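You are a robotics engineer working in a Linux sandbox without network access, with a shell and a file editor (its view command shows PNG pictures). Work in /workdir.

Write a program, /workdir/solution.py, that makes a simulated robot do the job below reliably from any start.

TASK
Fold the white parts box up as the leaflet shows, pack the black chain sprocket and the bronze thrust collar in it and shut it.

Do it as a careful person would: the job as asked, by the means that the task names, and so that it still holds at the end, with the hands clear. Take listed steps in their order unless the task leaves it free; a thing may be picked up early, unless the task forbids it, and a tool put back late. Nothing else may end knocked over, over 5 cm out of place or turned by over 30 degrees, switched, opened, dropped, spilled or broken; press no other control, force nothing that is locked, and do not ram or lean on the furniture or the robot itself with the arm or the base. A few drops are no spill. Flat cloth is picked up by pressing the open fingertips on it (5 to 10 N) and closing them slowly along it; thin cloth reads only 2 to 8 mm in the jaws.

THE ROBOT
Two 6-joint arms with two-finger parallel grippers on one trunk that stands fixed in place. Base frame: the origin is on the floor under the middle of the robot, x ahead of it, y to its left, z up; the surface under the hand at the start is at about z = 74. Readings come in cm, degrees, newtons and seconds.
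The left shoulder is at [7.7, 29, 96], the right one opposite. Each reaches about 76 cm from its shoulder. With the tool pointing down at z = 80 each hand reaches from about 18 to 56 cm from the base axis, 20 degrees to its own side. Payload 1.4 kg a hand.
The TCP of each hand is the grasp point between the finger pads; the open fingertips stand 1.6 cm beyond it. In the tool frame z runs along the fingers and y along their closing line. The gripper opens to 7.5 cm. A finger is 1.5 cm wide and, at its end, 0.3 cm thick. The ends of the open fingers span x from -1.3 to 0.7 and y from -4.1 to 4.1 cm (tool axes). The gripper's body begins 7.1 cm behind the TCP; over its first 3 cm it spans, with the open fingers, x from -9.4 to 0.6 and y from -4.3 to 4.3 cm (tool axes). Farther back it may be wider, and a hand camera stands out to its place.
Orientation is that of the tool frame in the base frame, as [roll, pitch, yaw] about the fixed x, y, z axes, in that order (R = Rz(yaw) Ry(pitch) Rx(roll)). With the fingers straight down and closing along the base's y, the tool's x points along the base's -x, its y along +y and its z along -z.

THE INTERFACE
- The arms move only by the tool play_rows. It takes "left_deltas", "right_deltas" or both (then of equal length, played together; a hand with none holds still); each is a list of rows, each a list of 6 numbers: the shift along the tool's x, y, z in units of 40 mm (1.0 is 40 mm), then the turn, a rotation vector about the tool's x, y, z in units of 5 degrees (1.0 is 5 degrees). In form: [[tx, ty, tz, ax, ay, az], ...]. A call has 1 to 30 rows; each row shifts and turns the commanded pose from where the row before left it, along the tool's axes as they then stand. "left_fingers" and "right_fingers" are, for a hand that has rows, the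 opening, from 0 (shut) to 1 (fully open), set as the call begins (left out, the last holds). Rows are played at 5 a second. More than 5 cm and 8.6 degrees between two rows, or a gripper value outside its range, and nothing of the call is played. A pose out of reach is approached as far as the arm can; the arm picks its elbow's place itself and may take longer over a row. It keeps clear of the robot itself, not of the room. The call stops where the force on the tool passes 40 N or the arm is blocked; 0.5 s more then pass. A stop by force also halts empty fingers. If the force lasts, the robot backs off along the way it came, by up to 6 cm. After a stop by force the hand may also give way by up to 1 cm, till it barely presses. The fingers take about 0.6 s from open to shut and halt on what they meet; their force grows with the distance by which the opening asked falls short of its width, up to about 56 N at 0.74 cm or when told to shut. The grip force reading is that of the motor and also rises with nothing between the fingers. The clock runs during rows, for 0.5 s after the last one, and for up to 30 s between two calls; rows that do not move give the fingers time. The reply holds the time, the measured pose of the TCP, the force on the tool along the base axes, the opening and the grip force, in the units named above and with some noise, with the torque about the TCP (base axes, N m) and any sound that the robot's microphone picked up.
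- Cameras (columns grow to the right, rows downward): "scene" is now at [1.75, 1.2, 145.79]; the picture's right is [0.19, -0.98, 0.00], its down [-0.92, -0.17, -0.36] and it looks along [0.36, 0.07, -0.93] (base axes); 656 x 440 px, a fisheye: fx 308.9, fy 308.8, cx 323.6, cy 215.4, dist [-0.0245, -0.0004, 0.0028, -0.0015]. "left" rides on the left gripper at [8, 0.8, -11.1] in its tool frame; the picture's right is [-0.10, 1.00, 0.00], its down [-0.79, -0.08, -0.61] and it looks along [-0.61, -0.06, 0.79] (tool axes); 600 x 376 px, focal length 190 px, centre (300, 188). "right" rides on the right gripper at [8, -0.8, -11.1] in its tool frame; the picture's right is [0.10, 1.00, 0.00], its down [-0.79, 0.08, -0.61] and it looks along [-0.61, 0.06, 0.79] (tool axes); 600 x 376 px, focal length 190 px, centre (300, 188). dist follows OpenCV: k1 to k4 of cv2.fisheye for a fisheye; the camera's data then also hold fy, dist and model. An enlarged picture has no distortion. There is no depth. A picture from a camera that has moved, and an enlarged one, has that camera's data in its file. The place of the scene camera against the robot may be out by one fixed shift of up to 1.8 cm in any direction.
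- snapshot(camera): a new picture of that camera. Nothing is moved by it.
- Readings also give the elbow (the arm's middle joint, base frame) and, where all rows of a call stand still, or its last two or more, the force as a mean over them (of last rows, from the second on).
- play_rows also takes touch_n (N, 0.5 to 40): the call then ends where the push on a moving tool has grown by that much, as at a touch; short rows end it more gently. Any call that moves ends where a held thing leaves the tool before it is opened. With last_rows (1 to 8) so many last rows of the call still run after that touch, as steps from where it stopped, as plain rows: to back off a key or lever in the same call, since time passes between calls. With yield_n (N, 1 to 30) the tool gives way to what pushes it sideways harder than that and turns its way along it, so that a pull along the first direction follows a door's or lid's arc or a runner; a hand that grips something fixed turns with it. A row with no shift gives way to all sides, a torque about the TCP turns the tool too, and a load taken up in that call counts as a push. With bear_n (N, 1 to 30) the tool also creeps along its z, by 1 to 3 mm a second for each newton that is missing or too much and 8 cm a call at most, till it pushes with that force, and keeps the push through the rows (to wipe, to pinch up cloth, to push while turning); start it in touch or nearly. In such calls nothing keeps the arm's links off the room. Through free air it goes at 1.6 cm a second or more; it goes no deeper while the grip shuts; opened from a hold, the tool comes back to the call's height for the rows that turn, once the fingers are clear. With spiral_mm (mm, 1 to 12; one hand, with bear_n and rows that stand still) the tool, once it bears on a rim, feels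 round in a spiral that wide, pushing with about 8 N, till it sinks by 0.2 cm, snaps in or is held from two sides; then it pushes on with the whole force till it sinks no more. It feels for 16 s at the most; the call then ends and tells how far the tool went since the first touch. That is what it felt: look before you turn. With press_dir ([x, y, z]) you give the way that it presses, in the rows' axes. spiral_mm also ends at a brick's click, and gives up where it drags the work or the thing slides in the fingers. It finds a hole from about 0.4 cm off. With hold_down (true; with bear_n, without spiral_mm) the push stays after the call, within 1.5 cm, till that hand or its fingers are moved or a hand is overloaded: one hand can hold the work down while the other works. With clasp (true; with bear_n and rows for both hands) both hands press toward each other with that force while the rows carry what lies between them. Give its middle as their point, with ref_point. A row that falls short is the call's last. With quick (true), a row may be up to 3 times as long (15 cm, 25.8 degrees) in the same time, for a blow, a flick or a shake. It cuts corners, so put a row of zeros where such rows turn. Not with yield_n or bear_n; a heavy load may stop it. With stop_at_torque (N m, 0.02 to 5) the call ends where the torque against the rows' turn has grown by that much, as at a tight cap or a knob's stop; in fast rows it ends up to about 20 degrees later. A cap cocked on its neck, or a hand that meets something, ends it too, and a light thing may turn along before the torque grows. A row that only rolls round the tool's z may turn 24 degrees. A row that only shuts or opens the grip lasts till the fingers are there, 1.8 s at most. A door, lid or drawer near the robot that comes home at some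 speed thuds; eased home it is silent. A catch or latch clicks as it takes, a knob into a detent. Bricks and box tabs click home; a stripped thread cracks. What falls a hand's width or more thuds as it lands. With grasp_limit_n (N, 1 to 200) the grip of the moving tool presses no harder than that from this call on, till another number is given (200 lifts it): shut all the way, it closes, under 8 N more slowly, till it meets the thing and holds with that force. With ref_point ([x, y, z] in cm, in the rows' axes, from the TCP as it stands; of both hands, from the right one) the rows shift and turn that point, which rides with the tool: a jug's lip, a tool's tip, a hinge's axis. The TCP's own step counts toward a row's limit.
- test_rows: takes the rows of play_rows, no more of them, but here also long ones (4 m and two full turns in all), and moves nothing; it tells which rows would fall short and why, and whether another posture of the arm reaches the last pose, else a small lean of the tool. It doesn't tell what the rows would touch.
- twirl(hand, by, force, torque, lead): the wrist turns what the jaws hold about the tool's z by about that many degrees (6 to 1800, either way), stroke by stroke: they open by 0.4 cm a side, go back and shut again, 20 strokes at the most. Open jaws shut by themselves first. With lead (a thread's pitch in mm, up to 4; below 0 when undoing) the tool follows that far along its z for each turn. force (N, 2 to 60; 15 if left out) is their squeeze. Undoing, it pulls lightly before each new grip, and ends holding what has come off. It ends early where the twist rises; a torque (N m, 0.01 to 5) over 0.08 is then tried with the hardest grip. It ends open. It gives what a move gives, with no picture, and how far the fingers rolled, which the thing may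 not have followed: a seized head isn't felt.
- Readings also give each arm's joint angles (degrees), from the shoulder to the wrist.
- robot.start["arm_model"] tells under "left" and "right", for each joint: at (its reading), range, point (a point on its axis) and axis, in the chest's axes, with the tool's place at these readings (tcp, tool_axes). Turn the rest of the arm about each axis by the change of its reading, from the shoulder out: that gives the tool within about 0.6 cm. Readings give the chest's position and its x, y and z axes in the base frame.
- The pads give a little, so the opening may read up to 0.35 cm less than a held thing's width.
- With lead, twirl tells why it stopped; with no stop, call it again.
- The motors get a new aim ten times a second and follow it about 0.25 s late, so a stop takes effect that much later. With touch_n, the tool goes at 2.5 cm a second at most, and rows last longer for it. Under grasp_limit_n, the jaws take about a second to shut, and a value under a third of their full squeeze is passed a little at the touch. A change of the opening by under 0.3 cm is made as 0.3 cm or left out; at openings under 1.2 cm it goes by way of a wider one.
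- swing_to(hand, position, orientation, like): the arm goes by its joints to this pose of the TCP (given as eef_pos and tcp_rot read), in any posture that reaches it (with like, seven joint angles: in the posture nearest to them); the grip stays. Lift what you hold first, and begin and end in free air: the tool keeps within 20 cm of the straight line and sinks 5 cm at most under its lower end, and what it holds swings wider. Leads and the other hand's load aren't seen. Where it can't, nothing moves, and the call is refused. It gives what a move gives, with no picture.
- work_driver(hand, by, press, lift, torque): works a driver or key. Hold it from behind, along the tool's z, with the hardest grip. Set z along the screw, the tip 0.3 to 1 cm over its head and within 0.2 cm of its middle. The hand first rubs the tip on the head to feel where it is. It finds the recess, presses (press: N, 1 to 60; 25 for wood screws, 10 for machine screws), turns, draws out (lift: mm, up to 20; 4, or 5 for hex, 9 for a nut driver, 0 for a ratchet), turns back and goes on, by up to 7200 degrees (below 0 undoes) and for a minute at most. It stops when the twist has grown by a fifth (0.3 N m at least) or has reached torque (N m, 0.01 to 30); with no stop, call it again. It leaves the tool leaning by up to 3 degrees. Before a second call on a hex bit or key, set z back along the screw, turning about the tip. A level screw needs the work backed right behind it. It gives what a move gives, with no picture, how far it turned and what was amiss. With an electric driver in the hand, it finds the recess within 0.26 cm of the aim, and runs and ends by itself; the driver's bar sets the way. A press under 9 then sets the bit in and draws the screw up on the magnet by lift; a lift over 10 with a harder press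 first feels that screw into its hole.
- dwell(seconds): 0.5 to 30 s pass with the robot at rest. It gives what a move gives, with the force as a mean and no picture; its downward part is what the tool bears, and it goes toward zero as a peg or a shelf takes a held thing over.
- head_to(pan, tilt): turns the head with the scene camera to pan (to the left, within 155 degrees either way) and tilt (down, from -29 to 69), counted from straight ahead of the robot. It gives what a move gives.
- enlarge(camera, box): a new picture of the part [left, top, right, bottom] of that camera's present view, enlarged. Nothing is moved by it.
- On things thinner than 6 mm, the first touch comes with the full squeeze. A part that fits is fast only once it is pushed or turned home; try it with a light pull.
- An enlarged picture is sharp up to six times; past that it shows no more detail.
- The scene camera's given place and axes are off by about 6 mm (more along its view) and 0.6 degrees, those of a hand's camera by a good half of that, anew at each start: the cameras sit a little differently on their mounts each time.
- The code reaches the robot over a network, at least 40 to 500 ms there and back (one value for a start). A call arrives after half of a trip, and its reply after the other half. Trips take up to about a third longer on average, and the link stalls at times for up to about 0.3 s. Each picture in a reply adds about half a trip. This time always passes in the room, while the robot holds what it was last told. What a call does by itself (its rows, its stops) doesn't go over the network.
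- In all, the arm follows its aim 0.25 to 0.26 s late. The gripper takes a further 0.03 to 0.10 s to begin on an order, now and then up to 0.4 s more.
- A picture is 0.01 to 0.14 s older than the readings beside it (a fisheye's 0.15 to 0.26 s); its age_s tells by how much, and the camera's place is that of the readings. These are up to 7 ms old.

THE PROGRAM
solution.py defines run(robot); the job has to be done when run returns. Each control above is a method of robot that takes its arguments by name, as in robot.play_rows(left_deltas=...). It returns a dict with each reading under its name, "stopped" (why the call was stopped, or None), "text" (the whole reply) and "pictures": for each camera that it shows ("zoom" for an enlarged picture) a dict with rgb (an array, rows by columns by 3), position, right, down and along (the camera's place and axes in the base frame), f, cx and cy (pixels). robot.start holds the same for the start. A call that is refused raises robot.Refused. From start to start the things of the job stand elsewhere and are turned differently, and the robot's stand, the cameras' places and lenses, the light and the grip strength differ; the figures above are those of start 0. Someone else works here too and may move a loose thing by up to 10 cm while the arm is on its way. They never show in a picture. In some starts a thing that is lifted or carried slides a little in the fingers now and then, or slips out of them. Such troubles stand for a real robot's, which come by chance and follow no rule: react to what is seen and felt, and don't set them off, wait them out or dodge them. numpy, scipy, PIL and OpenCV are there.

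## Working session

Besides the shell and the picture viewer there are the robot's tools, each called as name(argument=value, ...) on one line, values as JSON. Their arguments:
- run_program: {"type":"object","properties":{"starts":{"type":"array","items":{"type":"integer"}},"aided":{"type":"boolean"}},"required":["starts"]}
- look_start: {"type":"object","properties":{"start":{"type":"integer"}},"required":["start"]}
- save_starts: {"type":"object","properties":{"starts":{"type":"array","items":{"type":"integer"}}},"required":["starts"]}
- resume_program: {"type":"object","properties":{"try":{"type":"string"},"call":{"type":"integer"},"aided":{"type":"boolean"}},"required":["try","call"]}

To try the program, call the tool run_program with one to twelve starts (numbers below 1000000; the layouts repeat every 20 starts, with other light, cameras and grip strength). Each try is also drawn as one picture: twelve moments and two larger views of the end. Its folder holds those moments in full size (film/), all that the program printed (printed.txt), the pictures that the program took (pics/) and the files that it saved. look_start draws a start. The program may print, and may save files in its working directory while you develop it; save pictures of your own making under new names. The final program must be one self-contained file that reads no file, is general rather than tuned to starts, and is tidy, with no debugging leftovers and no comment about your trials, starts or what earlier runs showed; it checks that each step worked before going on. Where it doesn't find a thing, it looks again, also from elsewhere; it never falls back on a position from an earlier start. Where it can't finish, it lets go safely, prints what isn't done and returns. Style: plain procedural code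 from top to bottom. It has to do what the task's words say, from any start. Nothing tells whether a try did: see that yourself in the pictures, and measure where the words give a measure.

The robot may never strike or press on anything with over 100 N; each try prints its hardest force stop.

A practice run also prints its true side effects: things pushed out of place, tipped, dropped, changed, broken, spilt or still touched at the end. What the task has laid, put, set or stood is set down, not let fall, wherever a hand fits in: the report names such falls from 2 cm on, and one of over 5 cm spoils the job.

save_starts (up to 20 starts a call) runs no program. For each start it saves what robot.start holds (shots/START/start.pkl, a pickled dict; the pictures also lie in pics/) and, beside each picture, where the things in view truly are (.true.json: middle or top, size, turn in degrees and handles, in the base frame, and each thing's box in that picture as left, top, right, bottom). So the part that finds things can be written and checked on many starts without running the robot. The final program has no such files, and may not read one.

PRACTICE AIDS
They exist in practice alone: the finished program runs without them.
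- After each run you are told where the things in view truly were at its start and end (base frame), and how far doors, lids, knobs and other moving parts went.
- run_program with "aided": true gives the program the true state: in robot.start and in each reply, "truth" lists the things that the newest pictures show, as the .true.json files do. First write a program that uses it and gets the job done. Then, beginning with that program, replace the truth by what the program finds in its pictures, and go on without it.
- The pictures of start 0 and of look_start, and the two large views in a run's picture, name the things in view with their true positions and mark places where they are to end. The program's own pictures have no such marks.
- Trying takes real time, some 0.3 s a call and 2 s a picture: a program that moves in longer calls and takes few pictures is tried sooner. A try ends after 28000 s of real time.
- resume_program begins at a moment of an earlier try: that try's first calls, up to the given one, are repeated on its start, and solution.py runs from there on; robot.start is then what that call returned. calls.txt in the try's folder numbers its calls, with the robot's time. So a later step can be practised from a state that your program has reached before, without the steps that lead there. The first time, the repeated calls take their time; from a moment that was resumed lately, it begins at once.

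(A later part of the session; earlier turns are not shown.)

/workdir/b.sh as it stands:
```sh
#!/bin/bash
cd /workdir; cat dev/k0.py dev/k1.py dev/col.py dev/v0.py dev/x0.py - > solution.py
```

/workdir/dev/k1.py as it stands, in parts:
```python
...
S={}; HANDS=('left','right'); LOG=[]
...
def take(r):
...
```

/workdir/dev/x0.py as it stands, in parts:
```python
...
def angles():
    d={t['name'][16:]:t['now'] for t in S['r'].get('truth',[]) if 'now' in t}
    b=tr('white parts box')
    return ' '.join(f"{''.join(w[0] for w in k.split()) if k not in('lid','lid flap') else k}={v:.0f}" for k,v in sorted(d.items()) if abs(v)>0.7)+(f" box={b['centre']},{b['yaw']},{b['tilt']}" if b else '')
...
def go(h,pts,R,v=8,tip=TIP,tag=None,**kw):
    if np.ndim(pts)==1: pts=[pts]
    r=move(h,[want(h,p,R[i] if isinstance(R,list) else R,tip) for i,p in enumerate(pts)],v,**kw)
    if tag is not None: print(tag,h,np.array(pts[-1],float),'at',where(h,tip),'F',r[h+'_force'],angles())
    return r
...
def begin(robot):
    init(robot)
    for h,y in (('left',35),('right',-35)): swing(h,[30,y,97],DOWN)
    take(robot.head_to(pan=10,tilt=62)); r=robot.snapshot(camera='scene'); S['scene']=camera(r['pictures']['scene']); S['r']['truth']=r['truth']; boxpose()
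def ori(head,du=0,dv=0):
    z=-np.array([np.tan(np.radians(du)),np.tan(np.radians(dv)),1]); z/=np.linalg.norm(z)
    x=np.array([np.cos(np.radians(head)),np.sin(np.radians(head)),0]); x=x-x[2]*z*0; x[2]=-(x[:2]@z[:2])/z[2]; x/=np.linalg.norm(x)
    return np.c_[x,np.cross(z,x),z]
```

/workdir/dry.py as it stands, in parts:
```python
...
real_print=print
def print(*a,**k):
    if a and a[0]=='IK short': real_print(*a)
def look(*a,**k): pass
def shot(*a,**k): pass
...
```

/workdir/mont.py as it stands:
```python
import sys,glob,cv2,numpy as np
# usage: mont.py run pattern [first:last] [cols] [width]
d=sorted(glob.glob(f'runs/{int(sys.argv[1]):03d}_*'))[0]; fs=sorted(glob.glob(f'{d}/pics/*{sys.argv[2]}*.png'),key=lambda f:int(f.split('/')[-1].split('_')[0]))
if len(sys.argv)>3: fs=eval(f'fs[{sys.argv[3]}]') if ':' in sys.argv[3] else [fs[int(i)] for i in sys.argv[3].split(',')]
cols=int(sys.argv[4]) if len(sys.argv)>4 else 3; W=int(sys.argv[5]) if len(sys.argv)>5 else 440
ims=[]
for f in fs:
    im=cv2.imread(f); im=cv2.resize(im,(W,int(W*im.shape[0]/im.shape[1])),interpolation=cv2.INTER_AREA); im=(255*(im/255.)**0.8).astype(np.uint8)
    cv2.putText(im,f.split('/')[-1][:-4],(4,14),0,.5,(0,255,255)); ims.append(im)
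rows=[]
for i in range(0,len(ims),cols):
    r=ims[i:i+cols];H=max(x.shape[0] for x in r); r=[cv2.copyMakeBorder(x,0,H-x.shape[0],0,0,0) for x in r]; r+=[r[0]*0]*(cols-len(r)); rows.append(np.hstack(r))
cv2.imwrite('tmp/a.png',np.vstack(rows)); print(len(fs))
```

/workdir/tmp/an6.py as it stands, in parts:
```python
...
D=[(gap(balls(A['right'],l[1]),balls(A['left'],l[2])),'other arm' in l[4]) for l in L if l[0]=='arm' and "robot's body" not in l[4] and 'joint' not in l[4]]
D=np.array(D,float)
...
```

run_program(starts=[6], aided=true)

```text
start 6: the program ran to its end; ended at 77 s after 64 calls; force stops 0; side effects: order box is still touched; picture: runs/017_start6/film.png
truly, at the start (base frame, cm): white parts box middle [39.1, 4.6, 74.1], turned 0.0 degrees; black chain sprocket middle [34.1, -24.8, 74.8], turned -45.0 degrees; white parts box inside top [39.1, 4.8, 74.3], turned 0.0 degrees; bronze thrust collar middle [52.1, -18.4, 74.8], turned 160.0 degrees; white parts box left side middle [28.7, 4.6, 74.1], turned to -0.0 degrees (shut 90.0, open 0.0); white parts box left back ear middle [28.7, 14.9, 74.1], turned to 0.0 degrees (shut 90.0, open 0.0); white parts box back wall middle [39.1, 15.0, 74.1], turned to -0.0 degrees (shut 90.0, open 0.0); white parts box left front ear middle [28.7, -5.6, 74.1], turned to -0.0 degrees (shut 90.0, open 0.0); white parts box front wall middle [39.1, -5.8, 74.1], turned to -0.0 degrees (shut 90.0, open 0.0); white parts box right side middle [49.5, 4.6, 74.1], turned to -0.0 degrees (shut 90.0, open 0.0); white parts box left lid wing middle [29.9, 25.3, 74.1], turned to 0.0 degrees (shut 90.0, open 0.0); white parts box wall top middle [39.1, -8.9, 74.1], turned to -0.0 degrees (shut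 90.0, open 0.0); white parts box lid middle [39.2, 24.9, 74.1], turned to 0.0 degrees (shut 90.0, open 0.0); white parts box right back ear middle [49.5, 14.8, 74.1], turned to 0.0 degrees (shut 90.0, open 0.0); white parts box inner wall middle [39.1, -12.0, 74.1], turned to -0.0 degrees (shut 90.0, open 0.0); white parts box right front ear middle [49.5, -5.7, 74.1], turned to -0.0 degrees (shut 90.0, open 0.0)
truly, at the end (base frame, cm): white parts box middle [39.3, 4.5, 74.1], turned 0.0 degrees; white parts box inside top [39.3, 4.7, 74.3], turned 0.0 degrees; bronze thrust collar middle [52.1, -18.4, 74.8], turned 160.0 degrees; white parts box left side middle [28.9, 4.5, 74.2], turned to 1.0 degrees (shut 90.0, open 0.0); white parts box right side middle [49.7, 4.5, 74.2], turned to 0.0 degrees (shut 90.0, open 0.0); white parts box right back ear middle [49.7, 14.8, 74.2], turned to 0.0 degrees (shut 90.0, open 0.0); white parts box back wall middle [39.3, 14.9, 74.1], turned to 0.0 degrees (shut 90.0, open 0.0); white parts box left back ear middle [28.9, 14.8, 74.2], turned to 0.0 degrees (shut 90.0, open 0.0); white parts box left front ear middle [28.9, -5.8, 74.2], turned to 0.0 degrees (shut 90.0, open 0.0); white parts box right front ear middle [49.7, -5.7, 74.2], turned to -0.0 degrees (shut 90.0, open 0.0); white parts box front wall middle [39.3, -5.9, 74.2], turned to -0.0 degrees (shut 90.0, open 0.0); white parts box right lid wing middle [48.5, 25.2, 74.2], turned to 0.0 degrees (shut 90.0, open 0.0); white parts box lid middle [39.2, 24.8, 74.2], turned to -0.0 degrees (shut 90.0, open 0.0); white parts box left lid wing middle [29.9, 25.1, 74.2], turned to -0.0 degrees (shut 90.0, open 0.0); box leaflet middle [64.4, 18.3, 87.3], turned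 -83.0 degrees; white parts box inner wall middle [39.3, -12.0, 74.2], turned to -0.0 degrees (shut 90.0, open 0.0)
truly, parts that move: white parts box left side turns from 90 (shut) to 0 (open) degrees: -0 at the start, -0 to 3 on the way, 1 at the end; white parts box left back ear turns from 90 (shut) to 0 (open) degrees: 0 at the start, 0 to 0 on the way, 0 at the end; white parts box back wall turns from 90 (shut) to 0 (open) degrees: -0 at the start, -0 to -0 on the way, 0 at the end; white parts box left front ear turns from 90 (shut) to 0 (open) degrees: -0 at the start, -0 to -0 on the way, 0 at the end; white parts box front wall turns from 90 (shut) to 0 (open) degrees: -0 at the start, -0 to -0 on the way, -0 at the end; white parts box right side turns from 90 (shut) to 0 (open) degrees: -0 at the start, -0 to -0 on the way, 0 at the end; white parts box left lid wing turns from 90 (shut) to 0 (open) degrees: 0 at the start, 0 to 0 on the way, -0 at the end; white parts box wall top turns from 90 (shut) to 0 (open) degrees: -0 at the start, -0 to -0 on the way, -0 at the end
2 -2 5
 look right 73 84 [-0.1  -0.11 -0.14] [-0.53 -2.41  0.92]
down right [-13.9   1.    0. ] at [-13.9    1.14   0.08] F [-0.1, 1.0, 6.9]  box=[39.1, 4.6, 74.1],0.0,0
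in right [-13.2   1.    0. ] at [-12.9    0.98   0.1 ] F [-6.7, -5.4, 2.6]  box=[39.2, 4.6, 74.1],0.0,0
up right [-13.2   1.    0.1] at [-12.88   0.98   0.24] F [-6.5, -4.7, -0.7] ls=2 box=[39.2, 4.6, 74.1],0.0,0
up right [-13.19   1.     0.3 ] at [-12.83   1.01   0.34] F [-4.9, -0.5, -2.0] ls=2 box=[39.2, 4.6, 74.1],0.0,0
up right [-13.17   1.     0.6 ] at [-12.82   1.     0.38] F [-5.1, 0.6, -2.7] ls=2 box=[39.2, 4.6, 74.1],0.0,0
up right [-13.11   1.     1.  ] at [-12.81   1.     0.46] F [-4.7, 0.9, -3.9] ls=3 box=[39.2, 4.6, 74.1],0.0,0
off right [-14.   1.   2.] at [-14.12   0.94   1.79] F [2.9, 4.8, -2.0] ls=1 box=[39.2, 4.6, 74.1],0.0,0
TRY 3 -25 -2 5
 look right 86 95 [ 0.03 -0.23 -0.03] [-0.48 -2.16  0.71]
down right [-13.9   1.    0. ] at [-13.9    1.11   0.17] F [0.1, 0.5, 3.7] ls=1 box=[39.2, 4.6, 74.1],0.0,0
in right [-13.2   1.    0. ] at [-12.78   1.2    0.16] F [-7.6, -6.2, 3.2] ls=1 box=[39.2, 4.6, 74.1],0.0,0
up right [-13.2   1.    0.1] at [-12.75   1.23   0.27] F [-6.2, -3.0, -0.5] ls=1 box=[39.2, 4.6, 74.1],0.0,0
up right [-13.19   1.     0.3 ] at [-12.74   1.2    0.31] F [-4.8, -1.0, -3.4] ls=1 box=[39.2, 4.6, 74.1],0.0,0
up right [-13.17   1.     0.6 ] at [-12.72   1.17   0.39] F [-4.6, -0.6, -3.1] ls=2 box=[39.2, 4.5, 74.1],0.0,0
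up right [-13.11   1.     1.  ] at [-12.72   1.18   0.51] F [-3.0, 0.1, -3.2] ls=3 box=[39.2, 4.5, 74.1],0.0,0
off right [-14.   1.   2.] at [-14.06   0.87   1.62] F [2.4, 4.4, -2.5] ls=1 box=[39.2, 4.5, 74.1],0.0,0
TRY 0 -8 -2 5
 look right 71 81 [-0.12 -0.17  0.02] [-0.46 -2.17  0.91]
down right [-13.9   1.    0. ] at [-13.96   1.22   0.26] F [-3.2, -1.6, 8.3] ls=1 box=[39.2, 4.5, 74.1],0.0,0
in right [-13.2   1.    0. ] at [-12.94   1.01   0.29] F [-9.2, -5.8, 3.2] ls=1 box=[39.2, 4.5, 74.1],0.0,0
up right [-13.2   1.    0.1] at [-12.91   1.04   0.39] F [-5.6, -2.2, -0.3] ls=1 box=[39.2, 4.5, 74.1],0.0,0
up right [-13.19   1.     0.3 ] at [-12.87   1.04   0.43] F [-6.1, -0.9, -2.4] ls=1 box=[39.3, 4.5, 74.1],0.0,0
up right [-13.17   1.     0.6 ] at [-12.86   1.03   0.47] F [-4.9, -1.2, -2.3] ls=2 box=[39.3, 4.5, 74.1],0.0,0
up right [-13.11   1.     1.  ] at [-12.84   1.02   0.63] F [-5.3, -0.6, -3.4] ls=3 box=[39.3, 4.5, 74.1],0.0,0
off right [-14.   1.   2.] at [-14.07   1.03   1.85] F [2.4, 5.8, -2.7] ls=1 box=[39.3, 4.5, 74.1],0.0,0
```

```bash
cd /workdir && head -12 runs/017_start6/printed.txt | cut -c1-150; python3 mont.py 017 '*zoom.png' : 3 520
```

```text
 look left 129 129 [-0.07  0.17  0.37] [-0.61  0.34  2.9 ]
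 look left 118 118 [-0.16  0.3   0.38] [-0.64  0.69  2.92]
press left [5.  4.  0.3] at [5.26 4.04 0.46] F [1.6, 0.1, 18.5]  box=[39.1, 4.6, 74.1],0.0,0
 look right 103 115 [-0.01 -0.28 -0.12] [-0.46 -2.17  0.66]
TRY 0 -22 -2 5
 look right 92 101 [ 0.02 -0.35  0.05] [-0.43 -1.96  0.92]
down right [-13.9   1.    0. ] at [-13.9    1.26   0.34] F [-0.5, -2.1, 5.0]  box=[39.1, 4.6, 74.1],0.0,0
in right [-13.2   1.    0. ] at [-12.74   1.35   0.32] F [-7.8, -6.5, 4.2]  box=[39.1, 4.6, 74.1],0.0,0
up right [-13.2   1.    0.1] at [-12.71   1.35   0.39] F [-5.8, -3.0, -0.4]  box=[39.1, 4.6, 74.1],0.0,0
up right [-13.19   1.     0.3 ] at [-12.7    1.37   0.49] F [-5.0, -0.5, -2.9]  box=[39.1, 4.6, 74.1],0.0,0
up right [-13.17   1.     0.6 ] at [-12.69   1.36   0.52] F [-4.1, 1.4, -2.6]  box=[39.1, 4.6, 74.1],0.0,0
up right [-13.11   1.     1.  ] at [-12.67   0.89   0.58] F [-4.0, 0.0, -2.6]  box=[39.1, 4.6, 74.1],0.0,0Traceback (most recent call last):
  File "/workdir/mont.py", line 13, in <module>
    cv2.imwrite('tmp/a.png',np.vstack(rows)); print(len(fs))
                            ~~~~~~~~~^^^^^^
    return _nx.concatenate(arrs, 0, dtype=dtype, casting=casting)
           ~~~~~~~~~~~~~~~^^^^^^^^^^^^^^^^^^^^^^^^^^^^^^^^^^^^^^^
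ValueError: need at least one array to concatenate
```

View /workdir/tmp/a.png

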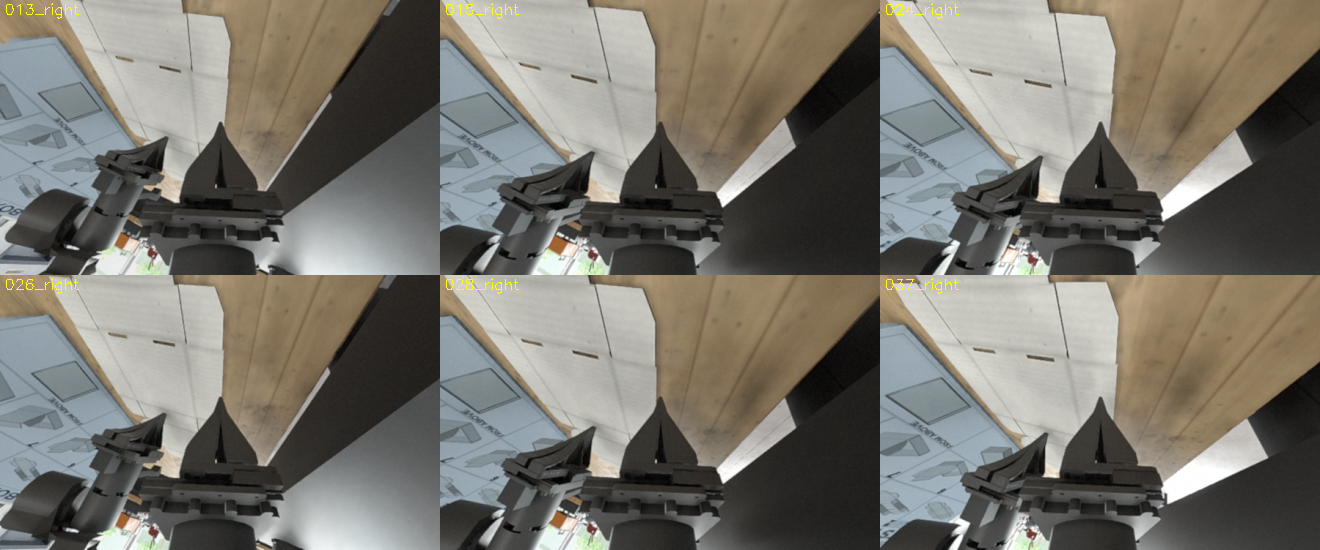

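```bash
cd /workdir && cat mont.py; ls runs/017_start6/pics | grep png | tr '\n' ' '; python3 mont.py 017 'zoom' : 4 400
```

```text
import sys,glob,cv2,numpy as np
# usage: mont.py run pattern [first:last] [cols] [width]
d=sorted(glob.glob(f'runs/{int(sys.argv[1]):03d}_*'))[0]; fs=sorted(glob.glob(f'{d}/pics/*{sys.argv[2]}*.png'),key=lambda f:int(f.split('/')[-1].split('_')[0]))
if len(sys.argv)>3: fs=eval(f'fs[{sys.argv[3]}]') if ':' in sys.argv[3] else [fs[int(i)] for i in sys.argv[3].split(',')]
cols=int(sys.argv[4]) if len(sys.argv)>4 else 3; W=int(sys.argv[5]) if len(sys.argv)>5 else 440
ims=[]
for f in fs:
    im=cv2.imread(f); im=cv2.resize(im,(W,int(W*im.shape[0]/im.shape[1])),interpolation=cv2.INTER_AREA); im=(255*(im/255.)**0.8).astype(np.uint8)
    cv2.putText(im,f.split('/')[-1][:-4],(4,14),0,.5,(0,255,255)); ims.append(im)
rows=[]
for i in range(0,len(ims),cols):
    r=ims[i:i+cols];H=max(x.shape[0] for x in r); r=[cv2.copyMakeBorder(x,0,H-x.shape[0],0,0,0) for x in r]; r+=[r[0]*0]*(cols-len(r)); rows.append(np.hstack(r))
cv2.imwrite('tmp/a.png',np.vstack(rows)); print(len(fs))
000_left.png 000_right.png 000_scene.png 004_scene.png 006_left.png 009_left.png 014_right.png 017_right.png 021_zoom.png 024_zoom.png 028_zoom.png 032_right.png 036_zoom.png 040_zoom.png 043_zoom.png 048_right.png 051_zoom.png 055_zoom.png 059_zoom.png 063_right.png 067_zoom.png 071_zoom.png 074_zoom.png 12
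```

View /workdir/tmp/a.png

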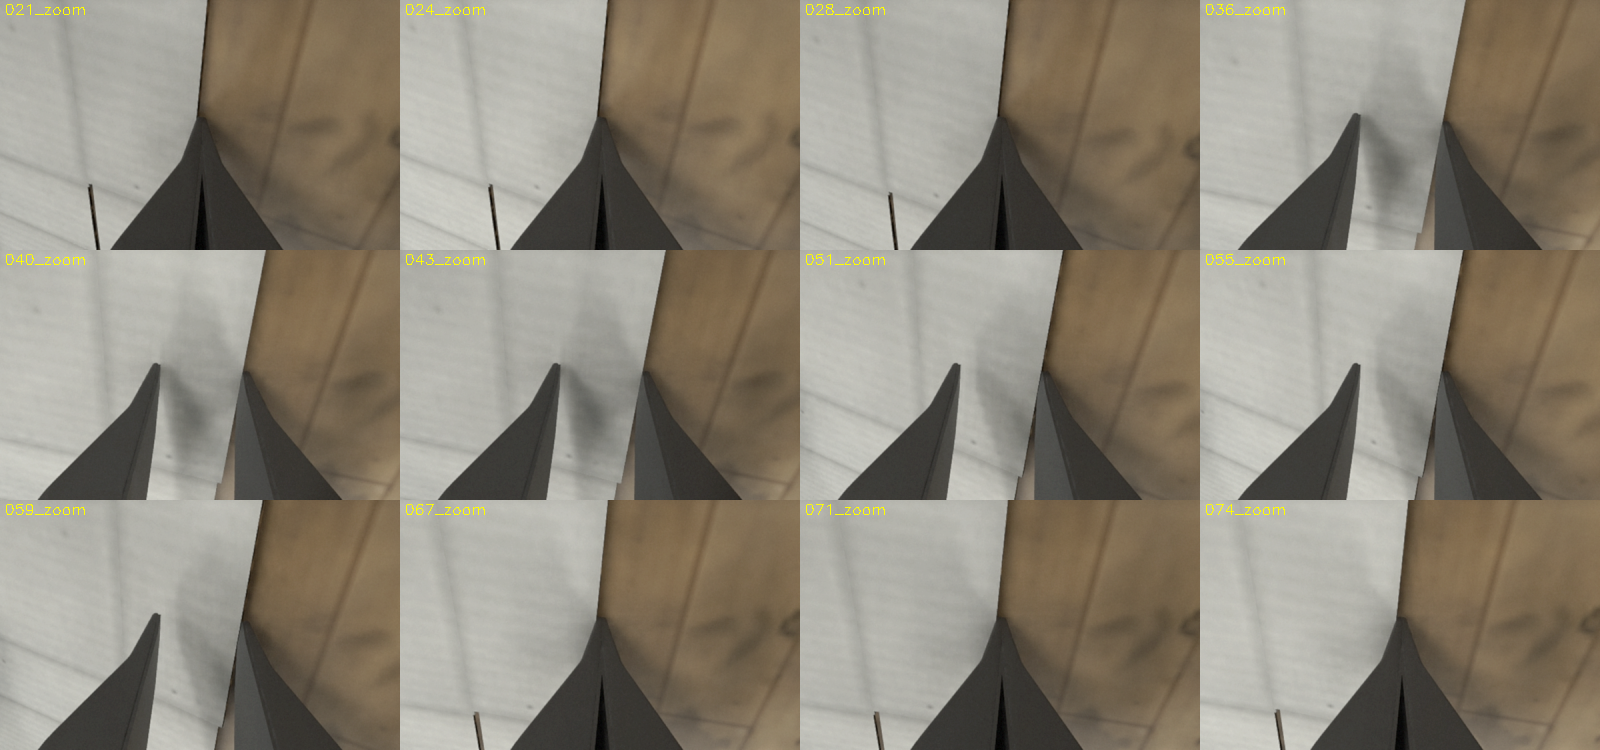

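```bash
cd /workdir && ./b.sh <<'EOF'
def zoom(h,box=(240,110,360,230)): S['robot'].enlarge(camera=h,box=list(box))
def run(robot):
    begin(robot)
    RL=ori(90,15,25)
    go('left',[5,4,8],RL,fingers=0,v=15); look('left'); go('left',[5,4,2],RL); look('left')
    go('left',[5,4,0.3],RL,v=4); go('left',[5,4,0.3],RL,tag='press',F=[0,0,-14],n=4)
    op=3; RR=ori(-90,-12,-2); tip=np.array([0.3,op/2,1.6]); k=dict(tip=tip)
    go('right',[-14.0,1,6],RR,fingers=op/7.5,v=15,**k); look('right')
    go('right',[-13.9,1,1.0],RR,**k); look('right')
    go('right',[-13.9,1,0],RR,tag='down',v=3,F=[0,0,-2],**k)
    go('right',[-13.2,1,0],RR,tag='in',v=3,F=[5,0,-1],n=5,**k)
    for a in (5,10,15,20,25,30):
        c,s=np.cos(np.radians(a)),np.sin(np.radians(a))
        go('right',[-7.65-5.5*c,1,5.5*s],RR,tag=a,v=2,F=[5*c,0,1.5-4*s],n=2,**k)
    go('right',[-14,1,3.5],RR,tag='off',F=[0,0,0],**k)
    take(robot.dwell(seconds=5)); print(angles())
    RR=ori(-90,-14,-20)
    go('right',[-14,-3,3.5],RR,fingers=0)
    go('right',[-14,-3,0.5],RR,tag='low')
    go('right',[[-13.3,-3,0.5],[-12.5,-3,1.2],[-11.5,-3,2.0]],RR,tag='push',v=3)
    arc=lambda A:[[-7.65-4.3*np.cos(np.radians(a)),-3,4.3*np.sin(np.radians(a))] for a in A]
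    for b in (60,90,110,130,150):
        go('right',arc(np.linspace(30,b,5)),RR,tag=b,v=3)
        go('right',arc(np.linspace(b,20,7)),RR,tag='back',v=5)
        robot.dwell(seconds=10); go('right',arc([20]),RR,tag='later')
    shot(cen=(-8,0,3))
EOF
python3 dry.py 6 | tail -5
```

```text
dry ok
```

run_program(starts=[6], aided=true)

```text
start 6: the program crashed; ended at 19 s after 11 calls; force stops 0; side effects: order box is still touched; picture: runs/018_start6/film.png
truly, at the start (base frame, cm): white parts box middle [39.1, 4.6, 74.1], turned 0.0 degrees; black chain sprocket middle [34.1, -24.8, 74.8], turned -45.0 degrees; white parts box inside top [39.1, 4.8, 74.3], turned 0.0 degrees; bronze thrust collar middle [52.1, -18.4, 74.8], turned 160.0 degrees; white parts box left side middle [28.7, 4.6, 74.1], turned to -0.0 degrees (shut 90.0, open 0.0); white parts box left back ear middle [28.7, 14.9, 74.1], turned to 0.0 degrees (shut 90.0, open 0.0); white parts box back wall middle [39.1, 15.0, 74.1], turned to -0.0 degrees (shut 90.0, open 0.0); white parts box left front ear middle [28.7, -5.6, 74.1], turned to -0.0 degrees (shut 90.0, open 0.0); white parts box front wall middle [39.1, -5.8, 74.1], turned to -0.0 degrees (shut 90.0, open 0.0); white parts box right side middle [49.5, 4.6, 74.1], turned to -0.0 degrees (shut 90.0, open 0.0); white parts box left lid wing middle [29.9, 25.3, 74.1], turned to 0.0 degrees (shut 90.0, open 0.0); white parts box wall top middle [39.1, -8.9, 74.1], turned to -0.0 degrees (shut 90.0, open 0.0); white parts box lid middle [39.2, 24.9, 74.1], turned to 0.0 degrees (shut 90.0, open 0.0); white parts box right back ear middle [49.5, 14.8, 74.1], turned to 0.0 degrees (shut 90.0, open 0.0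); white parts box inner wall middle [39.1, -12.0, 74.1], turned to -0.0 degrees (shut 90.0, open 0.0); white parts box right front ear middle [49.5, -5.7, 74.1], turned to -0.0 degrees (shut 90.0, open 0.0)
truly, at the end (base frame, cm): white parts box middle [39.1, 4.6, 74.1], turned 0.0 degrees; white parts box inside top [39.1, 4.8, 74.3], turned 0.0 degrees; bronze thrust collar middle [52.1, -18.4, 74.8], turned 160.0 degrees; white parts box right side middle [49.5, 4.6, 74.1], turned to 0.0 degrees (shut 90.0, open 0.0); white parts box right back ear middle [49.5, 14.8, 74.1], turned to 0.0 degrees (shut 90.0, open 0.0); white parts box left side middle [28.7, 4.6, 74.2], turned to -0.0 degrees (shut 90.0, open 0.0); white parts box back wall middle [39.1, 15.0, 74.1], turned to 0.0 degrees (shut 90.0, open 0.0); white parts box left front ear middle [28.7, -5.6, 74.2], turned to -0.0 degrees (shut 90.0, open 0.0); white parts box left back ear middle [28.7, 14.9, 74.1], turned to 0.0 degrees (shut 90.0, open 0.0); white parts box right front ear middle [49.5, -5.7, 74.2], turned to -0.0 degrees (shut 90.0, open 0.0); white parts box front wall middle [39.1, -5.8, 74.2], turned to -0.0 degrees (shut 90.0, open 0.0); white parts box right lid wing middle [48.5, 25.2, 74.1], turned to 0.0 degrees (shut 90.0, open 0.0); white parts box lid middle [39.2, 24.9, 74.2], turned to -0.0 degrees (shut 90.0, open 0.0); white parts box inner wall middle [39.1, -12.0, 74.2], turned to -0.0 degrees (shut 90.0, open 0.0); box leaflet middle [64.4, 18.3, 87.3], turned -83.0 degrees; white parts box left lid wing middle [29.9, 25.3, 74.2], turned to -0.0 degrees (shut 90.0, open 0.0)
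truly, parts that move: white parts box left side turns from 90 (shut) to 0 (open) degrees: -0 at the start, -0 to -0 on the way, -0 at the end; white parts box left back ear turns from 90 (shut) to 0 (open) degrees: 0 at the start, 0 to 0 on the way, 0 at the end; white parts box back wall turns from 90 (shut) to 0 (open) degrees: -0 at the start, -0 to -0 on the way, 0 at the end; white parts box left front ear turns from 90 (shut) to 0 (open) degrees: -0 at the start, -0 to -0 on the way, -0 at the end; white parts box front wall turns from 90 (shut) to 0 (open) degrees: -0 at the start, -0 to -0 on the way, -0 at the end; white parts box right side turns from 90 (shut) to 0 (open) degrees: -0 at the start, -0 to -0 on the way, 0 at the end; white parts box left lid wing turns from 90 (shut) to 0 (open) degrees: 0 at the start, 0 to 0 on the way, -0 at the end; white parts box wall top turns from 90 (shut) to 0 (open) degrees: -0 at the start, -0 to -0 on the way, -0 at the end
 look left 128 128 [-0.07  0.15  0.38] [-0.59  0.35  2.89]
 look left 118 118 [-0.16  0.29  0.38] [-0.62  0.68  2.89]
press left [5.  4.  0.3] at [5.18 4.04 0.45] F [0.4, 0.7, 18.7]  box=[39.1, 4.6, 74.1],0.0,0
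  >> right hand out of reach, approached as far as the arm can: row 15 (row 15: the arm would meet the other arm; short by 1.4 cm and 4.0 degrees)
Traceback (most recent call last):
  File "solution.py", line 244, in run
    go('right',[-14.0,1,6],RR,fingers=op/7.5,v=15,**k); look('right')
    ~~^^^^^^^^^^^^^^^^^^^^^^^^^^^^^^^^^^^^^^^^^^^^^^^^
  File "solution.py", line 222, in go
    r=move(h,[want(h,p,R[i] if isinstance(R,list) else R,tip) for i,p in enumerate(pts)],v,**kw)
  File "solution.py", line 101, in move
    return play({h:Q},None if fingers is None else {h:fingers},still,None if F is None else {h:S['box'][1]@np.array(F,float)},**kw)
  File "solution.py", line 97, in play
    r=take(S['robot'].play_rows(**a,**kw))
  File "solution.py", line 53, in take
    if 'out of reach' in r['text']: raise RuntimeError('short')
                                    ^^^^^^^^^^^^^^^^^^^^^^^^^^^
RuntimeError: short
```

```bash
cd /workdir && cat dry.py; cat runs/018_start6/calls.txt | cut -c1-200 | tail -4; ls tmp
```

```text
import sys,json,pickle
src=open('solution.py').read(); exec(src)
n=int(sys.argv[1]); st=pickle.load(open(f'shots/{n}/start.pkl','rb'))
T={}
for c in ['scene','left','right']:
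    for t in json.load(open(f'shots/{n}/pics/000_{c}.true.json'))['things']: T[t['name']]=t
def body_gap(b):
    d=np.c_[b[:,0]-16.2,b[:,2]-86.0]; bar=np.linalg.norm(np.maximum(d,0),axis=1)+np.minimum(d.max(1),0)-b[:,3]
    return min(bar.min(),(np.hypot(b[:,0],b[:,1])-8-b[:,3]).min())
class Mock:
    Refused=RuntimeError
    def __init__(s):
        s.start=dict(st,truth=list(T.values())); s.A={h:mkarm(st,h) for h in HANDS}; s.q={h:qof(st,h) for h in HANDS}; s.c={}; s.op={h:7.5 for h in HANDS}; s.n=0
    def rep(s,**k):
        r=dict(text='',stopped=None,truth=list(T.values()),pictures=dict(st['pictures'],zoom=st['pictures']['scene']),time_s=0)
        for h in HANDS:
            q=S[h].get('qd',s.q[h]) if k.get('play') else s.q[h]; p,R,_=fk(s.A[h],q)
            r.update({h+'_eef_pos':p,h+'_tcp_rot':eul(R),h+'_joint angles':np.insert(np.degrees(q),2,0),h+'_force':[0,0,0],h+'_opening':s.op[h],h+'_gripper_force':0})
        return r
    def swing_to(s,hand,position,orientation,like=None):
        s.c[hand]=(np.array(position),Ro.from_euler('xyz',orientation,degrees=True).as_matrix()); s.q[hand]=ik(s.A[hand],*s.c[hand],s.q[hand] if like is None else np.radians(like)[JI])[0]; return s.rep()
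    def play_rows(s,**k):
        w=[99,99,99]
        for h in HANDS:
            if h+'_fingers' in k: s.op[h]=7.5*k[h+'_fingers']
        for i in range(len(k.get('left_deltas') or k.get('right_deltas'))):
            for h in HANDS:
                if h+'_deltas' in k:
                    d=np.array(k[h+'_deltas'][i]); p,R=s.c[h]; s.c[h]=(p+R@d[:3]*4,R@rv(np.radians(d[3:]*5))); s.q[h]=ik(s.A[h],*s.c[h],s.q[h])[0]
            B={h:balls(s.A[h],s.q[h],s.op[h]) for h in HANDS}
            w=np.minimum(w,[gap(B['left'],B['right']),min(body_gap(B[h]) for h in HANDS),min(np.degrees(np.minimum(s.q[h]-s.A[h]['rng'][:,0],s.A[h]['rng'][:,1]-s.q[h]).min()) for h in HANDS)])
        if w[0]<2.5 or w[1]<1 or w[2]<2:
            import traceback; ln=[f.lineno-src[:src.rindex('def run(')].count('\n') for f in traceback.extract_stack() if f.name=='run']
            real_print('TIGHT line',ln,'arms/body/joint',w,{h:np.degrees(s.q[h]).round() for h in HANDS if h+'_deltas' in k})
        return s.rep(play=1)
    def __getattr__(s,n): return lambda **k: s.rep(play=1)
real_print=print
def print(*a,**k):
    if a and a[0]=='IK short': real_print(*a)
def look(*a,**k): pass
def shot(*a,**k): pass
run(Mock()); real_print('dry ok')
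8 11.6 s snapshot
9 13.4 s play_rows
10 15.1 s play_rows
11 18.9 s play_rows
a.png
an.py
an2.py
an3.py
an4.py
an5.py
an6.py
fitout.py
m0.png
m1.png
rect.py
top.py
```

View /workdir/runs/018_start6/film.png

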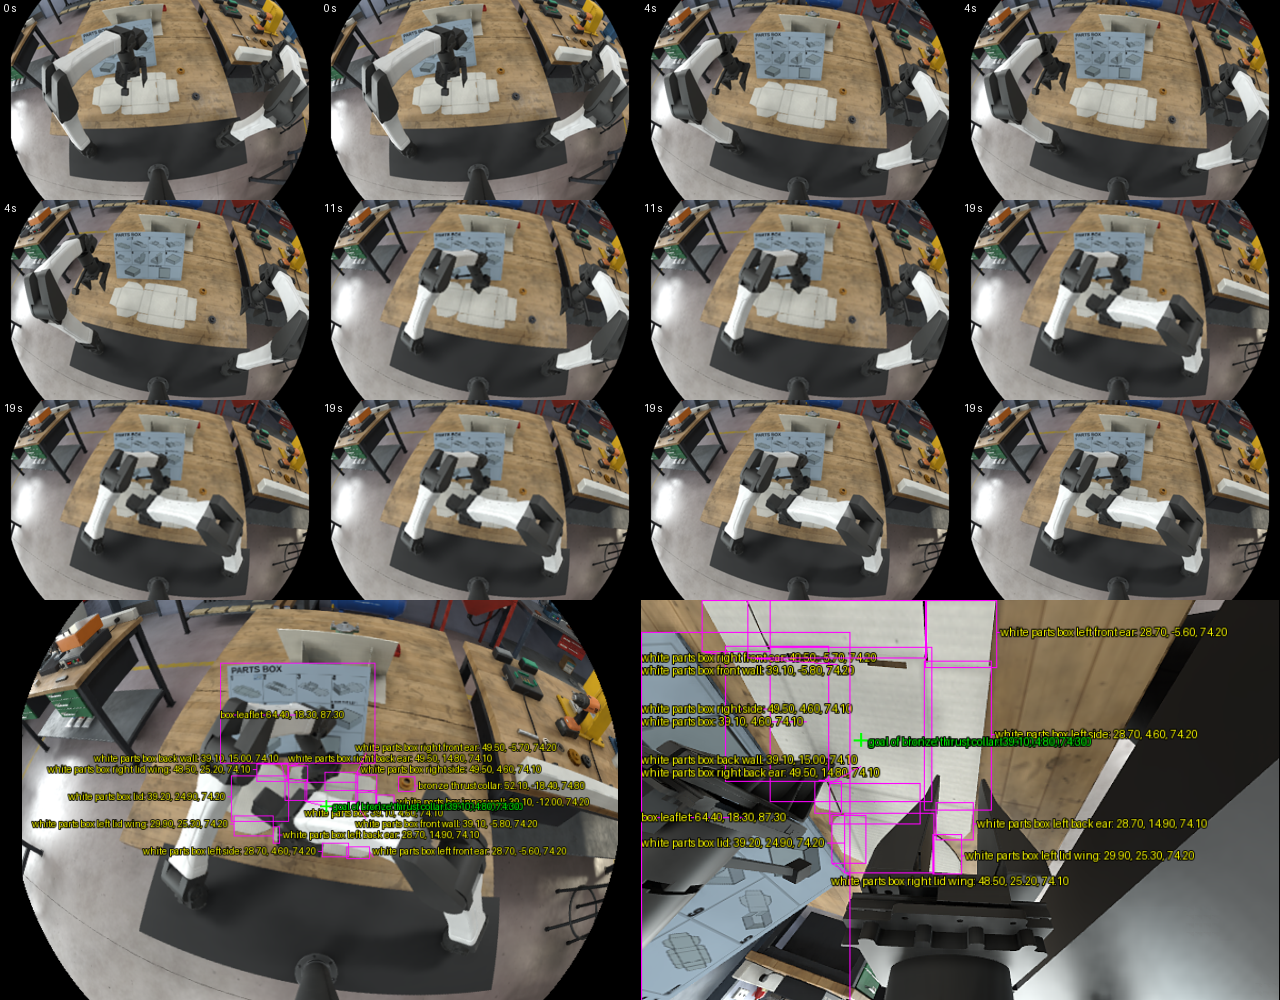

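```bash
cd /workdir && ls runs/014_start6; sed -n '/^def run/,$p' runs/014_start6/solution.py; cat tmp/an6.py; cat > tmp/g.py <<'EOF'
import sys; sys.argv=['x','6']
s=open('dry.py').read()
s=s.replace("            w=np.minimum(w,","            D=np.linalg.norm(B['left'][:,None,:3]-B['right'][None,:,:3],axis=2)-B['left'][:,None,3]-B['right'][None,:,3]; j=np.unravel_index(D.argmin(),D.shape); s.n+=1\n            if 20<s.n<55: real_print(s.n,D.min().round(1),j,B['left'][j[0]],B['right'][j[1]],np.degrees(s.q['left']).round(),np.degrees(s.q['right']).round())\n            w=np.minimum(w,")
exec(s)
EOF
python3 tmp/g.py | tail -14
```

```text
calls.txt
film
film.png
log.pkl
pics
printed.txt
solution.py
def run(robot):
    begin(robot)
    rng=np.random.default_rng(0)
    for h,p,R in (('right',[-5,-24,0],orient(180,0)),('right',[3,-24,0],orient(-90,25)),('left',[-3,38,0],orient(150,15))):
        p=np.array(p,float)
        go(h,p+[0,0,6],R,fingers=0,v=15); go(h,p+[0,0,-1],R,v=4)
        for k in range(14):
            r=go(h,p+[*rng.uniform(-2.5,2.5,2),rng.uniform(-1.5,-0.8)],R,v=4,still=3); H=S[h]
            LOG.append(('K',h,H['q'],H['qc'],r[h+'_mean force'],r[h+'_moment']))
        go(h,p+[0,0,16],R,v=10)
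    swing('left',[25,55,100],DOWN); swing('right',[36,-20,92],DOWN)
    def probe(tag,n,lo,hi):
        H=S['right']; k=0
        while k<n:
            p=rng.uniform(lo,hi); R=orient(rng.uniform(120,330),rng.uniform(-35,45),rng.uniform(-45,45))
            q,e=ik(H['A'],p,R,H['q'])
            if e>0.01: continue
            k+=1; t=robot.test_rows(right_deltas=rows(*H['cmd'],[(p,R)]))['text']
            LOG.append((tag,q,S['left']['q'],S['left']['qc'],t))
    t0=time.time(); probe('body',500,[15,-22,76],[34,15,95]); print(time.time()-t0)
    for p,R in (([36,8,84],orient(90,25)),([38,6,84],orient(180,0)),([34,8,84],orient(150,10,-25))):
        swing('left',p,R); probe('arm',250,[24,-12,78],[48,8,92])
    savelog()
exec(open('dev/k0.py').read());exec(open('dev/col.py').read())
from scipy.optimize import minimize
am,ch,L=pickle.load(open('runs/014_start6/log.pkl','rb'))
st={'arm_model':am,'chest position':ch}; A={h:mkarm(st,h) for h in('left','right')}
D=[(gap(balls(A['right'],l[1]),balls(A['left'],l[2])),'other arm' in l[4]) for l in L if l[0]=='arm' and "robot's body" not in l[4] and 'joint' not in l[4]]
D=np.array(D,float)
for a in np.arange(-1,8,1): k=(D[:,0]>=a)&(D[:,0]<a+1); print(a,k.sum(),D[k,1].sum())
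Bd=[(balls(A['right'],l[1]),"robot's body" in l[4]) for l in L if l[0]=='body' and 'other arm' not in l[4]]
X=np.array([b for b,_ in Bd]);y=np.array([v for _,v in Bd])
def dist(z):
    pil=np.hypot(X[...,0],X[...,1])-z[0]-X[...,3]
    d=np.stack([np.abs(X[...,0])-z[1],np.abs(X[...,1])-36,np.maximum(z[2]-X[...,2],X[...,2]-z[3])],-1)
    bar=np.linalg.norm(np.maximum(d,0),axis=-1)+np.minimum(d.max(-1),0)-X[...,3]
    return np.minimum(pil,bar).min(1),pil,bar
def loss(z): d=dist(z)[0]; return np.logaddexp(0,np.where(y,d,-d)*2).sum()
for z0 in ([6,10,86,92],[10,10,80,100],[8,14,88,96]):
    z=minimize(loss,z0,method='Nelder-Mead').x; d,pil,bar=dist(z); print(z,loss(z),((d<0)!=y).sum(),y.sum(),np.sort(d[y])[-6:],np.sort(d[~y])[:6],(pil.min(1)<0).sum(),(bar.min(1)<0).sum())
42 10.7 (np.int64(38), np.int64(33)) [ 36.71  16.3  102.97   3.4 ] [ 32.1   -0.11 104.59   3.  ] [ 24.  62.  76.  50.  65. -72.] [ 49.  16. 111.  47.  98.  -9.]
43 8.3 (np.int64(38), np.int64(33)) [ 36.71  16.3  102.97   3.4 ] [ 30.86   2.85 103.6    3.  ] [ 24.  62.  76.  50.  65. -72.] [ 53.  20. 108.  46.  98. -11.]
44 6.4 (np.int64(38), np.int64(33)) [ 36.71  16.3  102.97   3.4 ] [ 29.63   5.69 102.6    3.  ] [ 24.  62.  76.  50.  65. -72.] [ 56.  24. 105.  45.  99. -13.]
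45 5.0 (np.int64(37), np.int64(33)) [ 32.87  18.01 105.76   3.4 ] [ 28.42   8.43 101.6    3.  ] [ 24.  62.  76.  50.  65. -72.] [ 60.  29. 101.  44. 100. -15.]
46 3.9 (np.int64(37), np.int64(33)) [ 32.87  18.01 105.76   3.4 ] [ 27.25  11.07 100.6    3.  ] [ 24.  62.  76.  50.  65. -72.] [ 63.  33.  97.  44. 100. -18.]
47 3.8 (np.int64(37), np.int64(33)) [ 32.87  18.01 105.76   3.4 ] [26.1  13.61 99.59  3.  ] [ 24.  62.  76.  50.  65. -72.] [ 65.  37.  92.  44. 101. -21.]
48 4.8 (np.int64(37), np.int64(33)) [ 32.87  18.01 105.76   3.4 ] [24.87 15.75 98.22  3.  ] [ 24.  62.  76.  50.  65. -72.] [ 68.  42.  86.  47. 101. -24.]
49 4.8 (np.int64(37), np.int64(33)) [ 32.87  18.01 105.76   3.4 ] [24.87 15.75 98.22  3.  ] [ 24.  62.  76.  50.  65. -72.] [ 68.  42.  86.  47. 101. -24.]
50 5.9 (np.int64(37), np.int64(33)) [ 32.87  18.01 105.76   3.4 ] [25.13 15.47 96.53  3.  ] [ 24.  62.  76.  50.  65. -72.] [ 67.  43.  89.  42. 101. -24.]
51 6.7 (np.int64(37), np.int64(33)) [ 32.87  18.01 105.76   3.4 ] [25.43 15.31 95.29  3.  ] [ 24.  62.  76.  50.  65. -72.] [ 67.  45.  90.  40. 101. -24.]
52 7.6 (np.int64(37), np.int64(34)) [ 32.87  18.01 105.76   3.4 ] [ 22.89   8.68 100.73   3.6 ] [ 24.  62.  76.  50.  65. -72.] [ 66.  46.  90.  37. 101. -24.]
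53 8.0 (np.int64(37), np.int64(34)) [ 32.87  18.01 105.76   3.4 ] [22.9   8.64 99.48  3.6 ] [ 24.  62.  76.  50.  65. -72.] [ 66.  47.  91.  35. 101. -24.]
54 8.0 (np.int64(37), np.int64(34)) [ 32.87  18.01 105.76   3.4 ] [22.9   8.64 99.48  3.6 ] [ 24.  62.  76.  50.  65. -72.] [ 66.  47.  91.  35. 101. -24.]
dry ok
```

```bash
cd /workdir && sed -n '/^def zoom/,$p' solution.py > tmp/r.py && python3 - <<'EOF'
s=open('tmp/r.py').read()
s=s.replace("go('right',[-14.0,1,6],RR,fingers=op/7.5,v=15,**k); look('right')","go('right',[[-14,-12,4],[-14.0,1,2.5]],RR,fingers=op/7.5,v=15,**k); look('right')")
s=s.replace("RL=ori(90,15,25)","RL=ori(90,20,28)").replace("RR=ori(-90,-12,-2)","RR=ori(-90,-12,-8)")
open('tmp/r.py','w').write(s)
s=open('dry.py').read(); s=s.replace("w[0]<2.5","w[0]<5.0"); open('dry.py','w').write(s)
EOF
./b.sh < tmp/r.py; python3 dry.py 6
```

```text
TIGHT line [13] arms/body/joint [ 4.04  6.86 32.2 ] {'right': array([ 63.,  40.,  96.,  25., 101., -27.])}
TIGHT line [13] arms/body/joint [ 3.8   7.01 32.2 ] {'right': array([ 63.,  40.,  96.,  26., 101., -28.])}
TIGHT line [13] arms/body/joint [ 3.56  7.04 32.2 ] {'right': array([ 63.,  39.,  96.,  27., 101., -28.])}
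TIGHT line [13] arms/body/joint [ 3.31  7.12 32.2 ] {'right': array([ 63.,  39.,  95.,  28., 101., -28.])}
TIGHT line [13] arms/body/joint [ 3.06  7.23 32.2 ] {'right': array([ 62.,  39.,  95.,  29., 100., -28.])}
TIGHT line [13] arms/body/joint [ 2.81  7.39 32.2 ] {'right': array([ 62.,  39.,  95.,  30., 100., -28.])}
TIGHT line [14] arms/body/joint [ 4.85  3.38 32.2 ] {'right': array([ 66.,  37.,  98.,  34.,  99., -23.])}
dry ok
```

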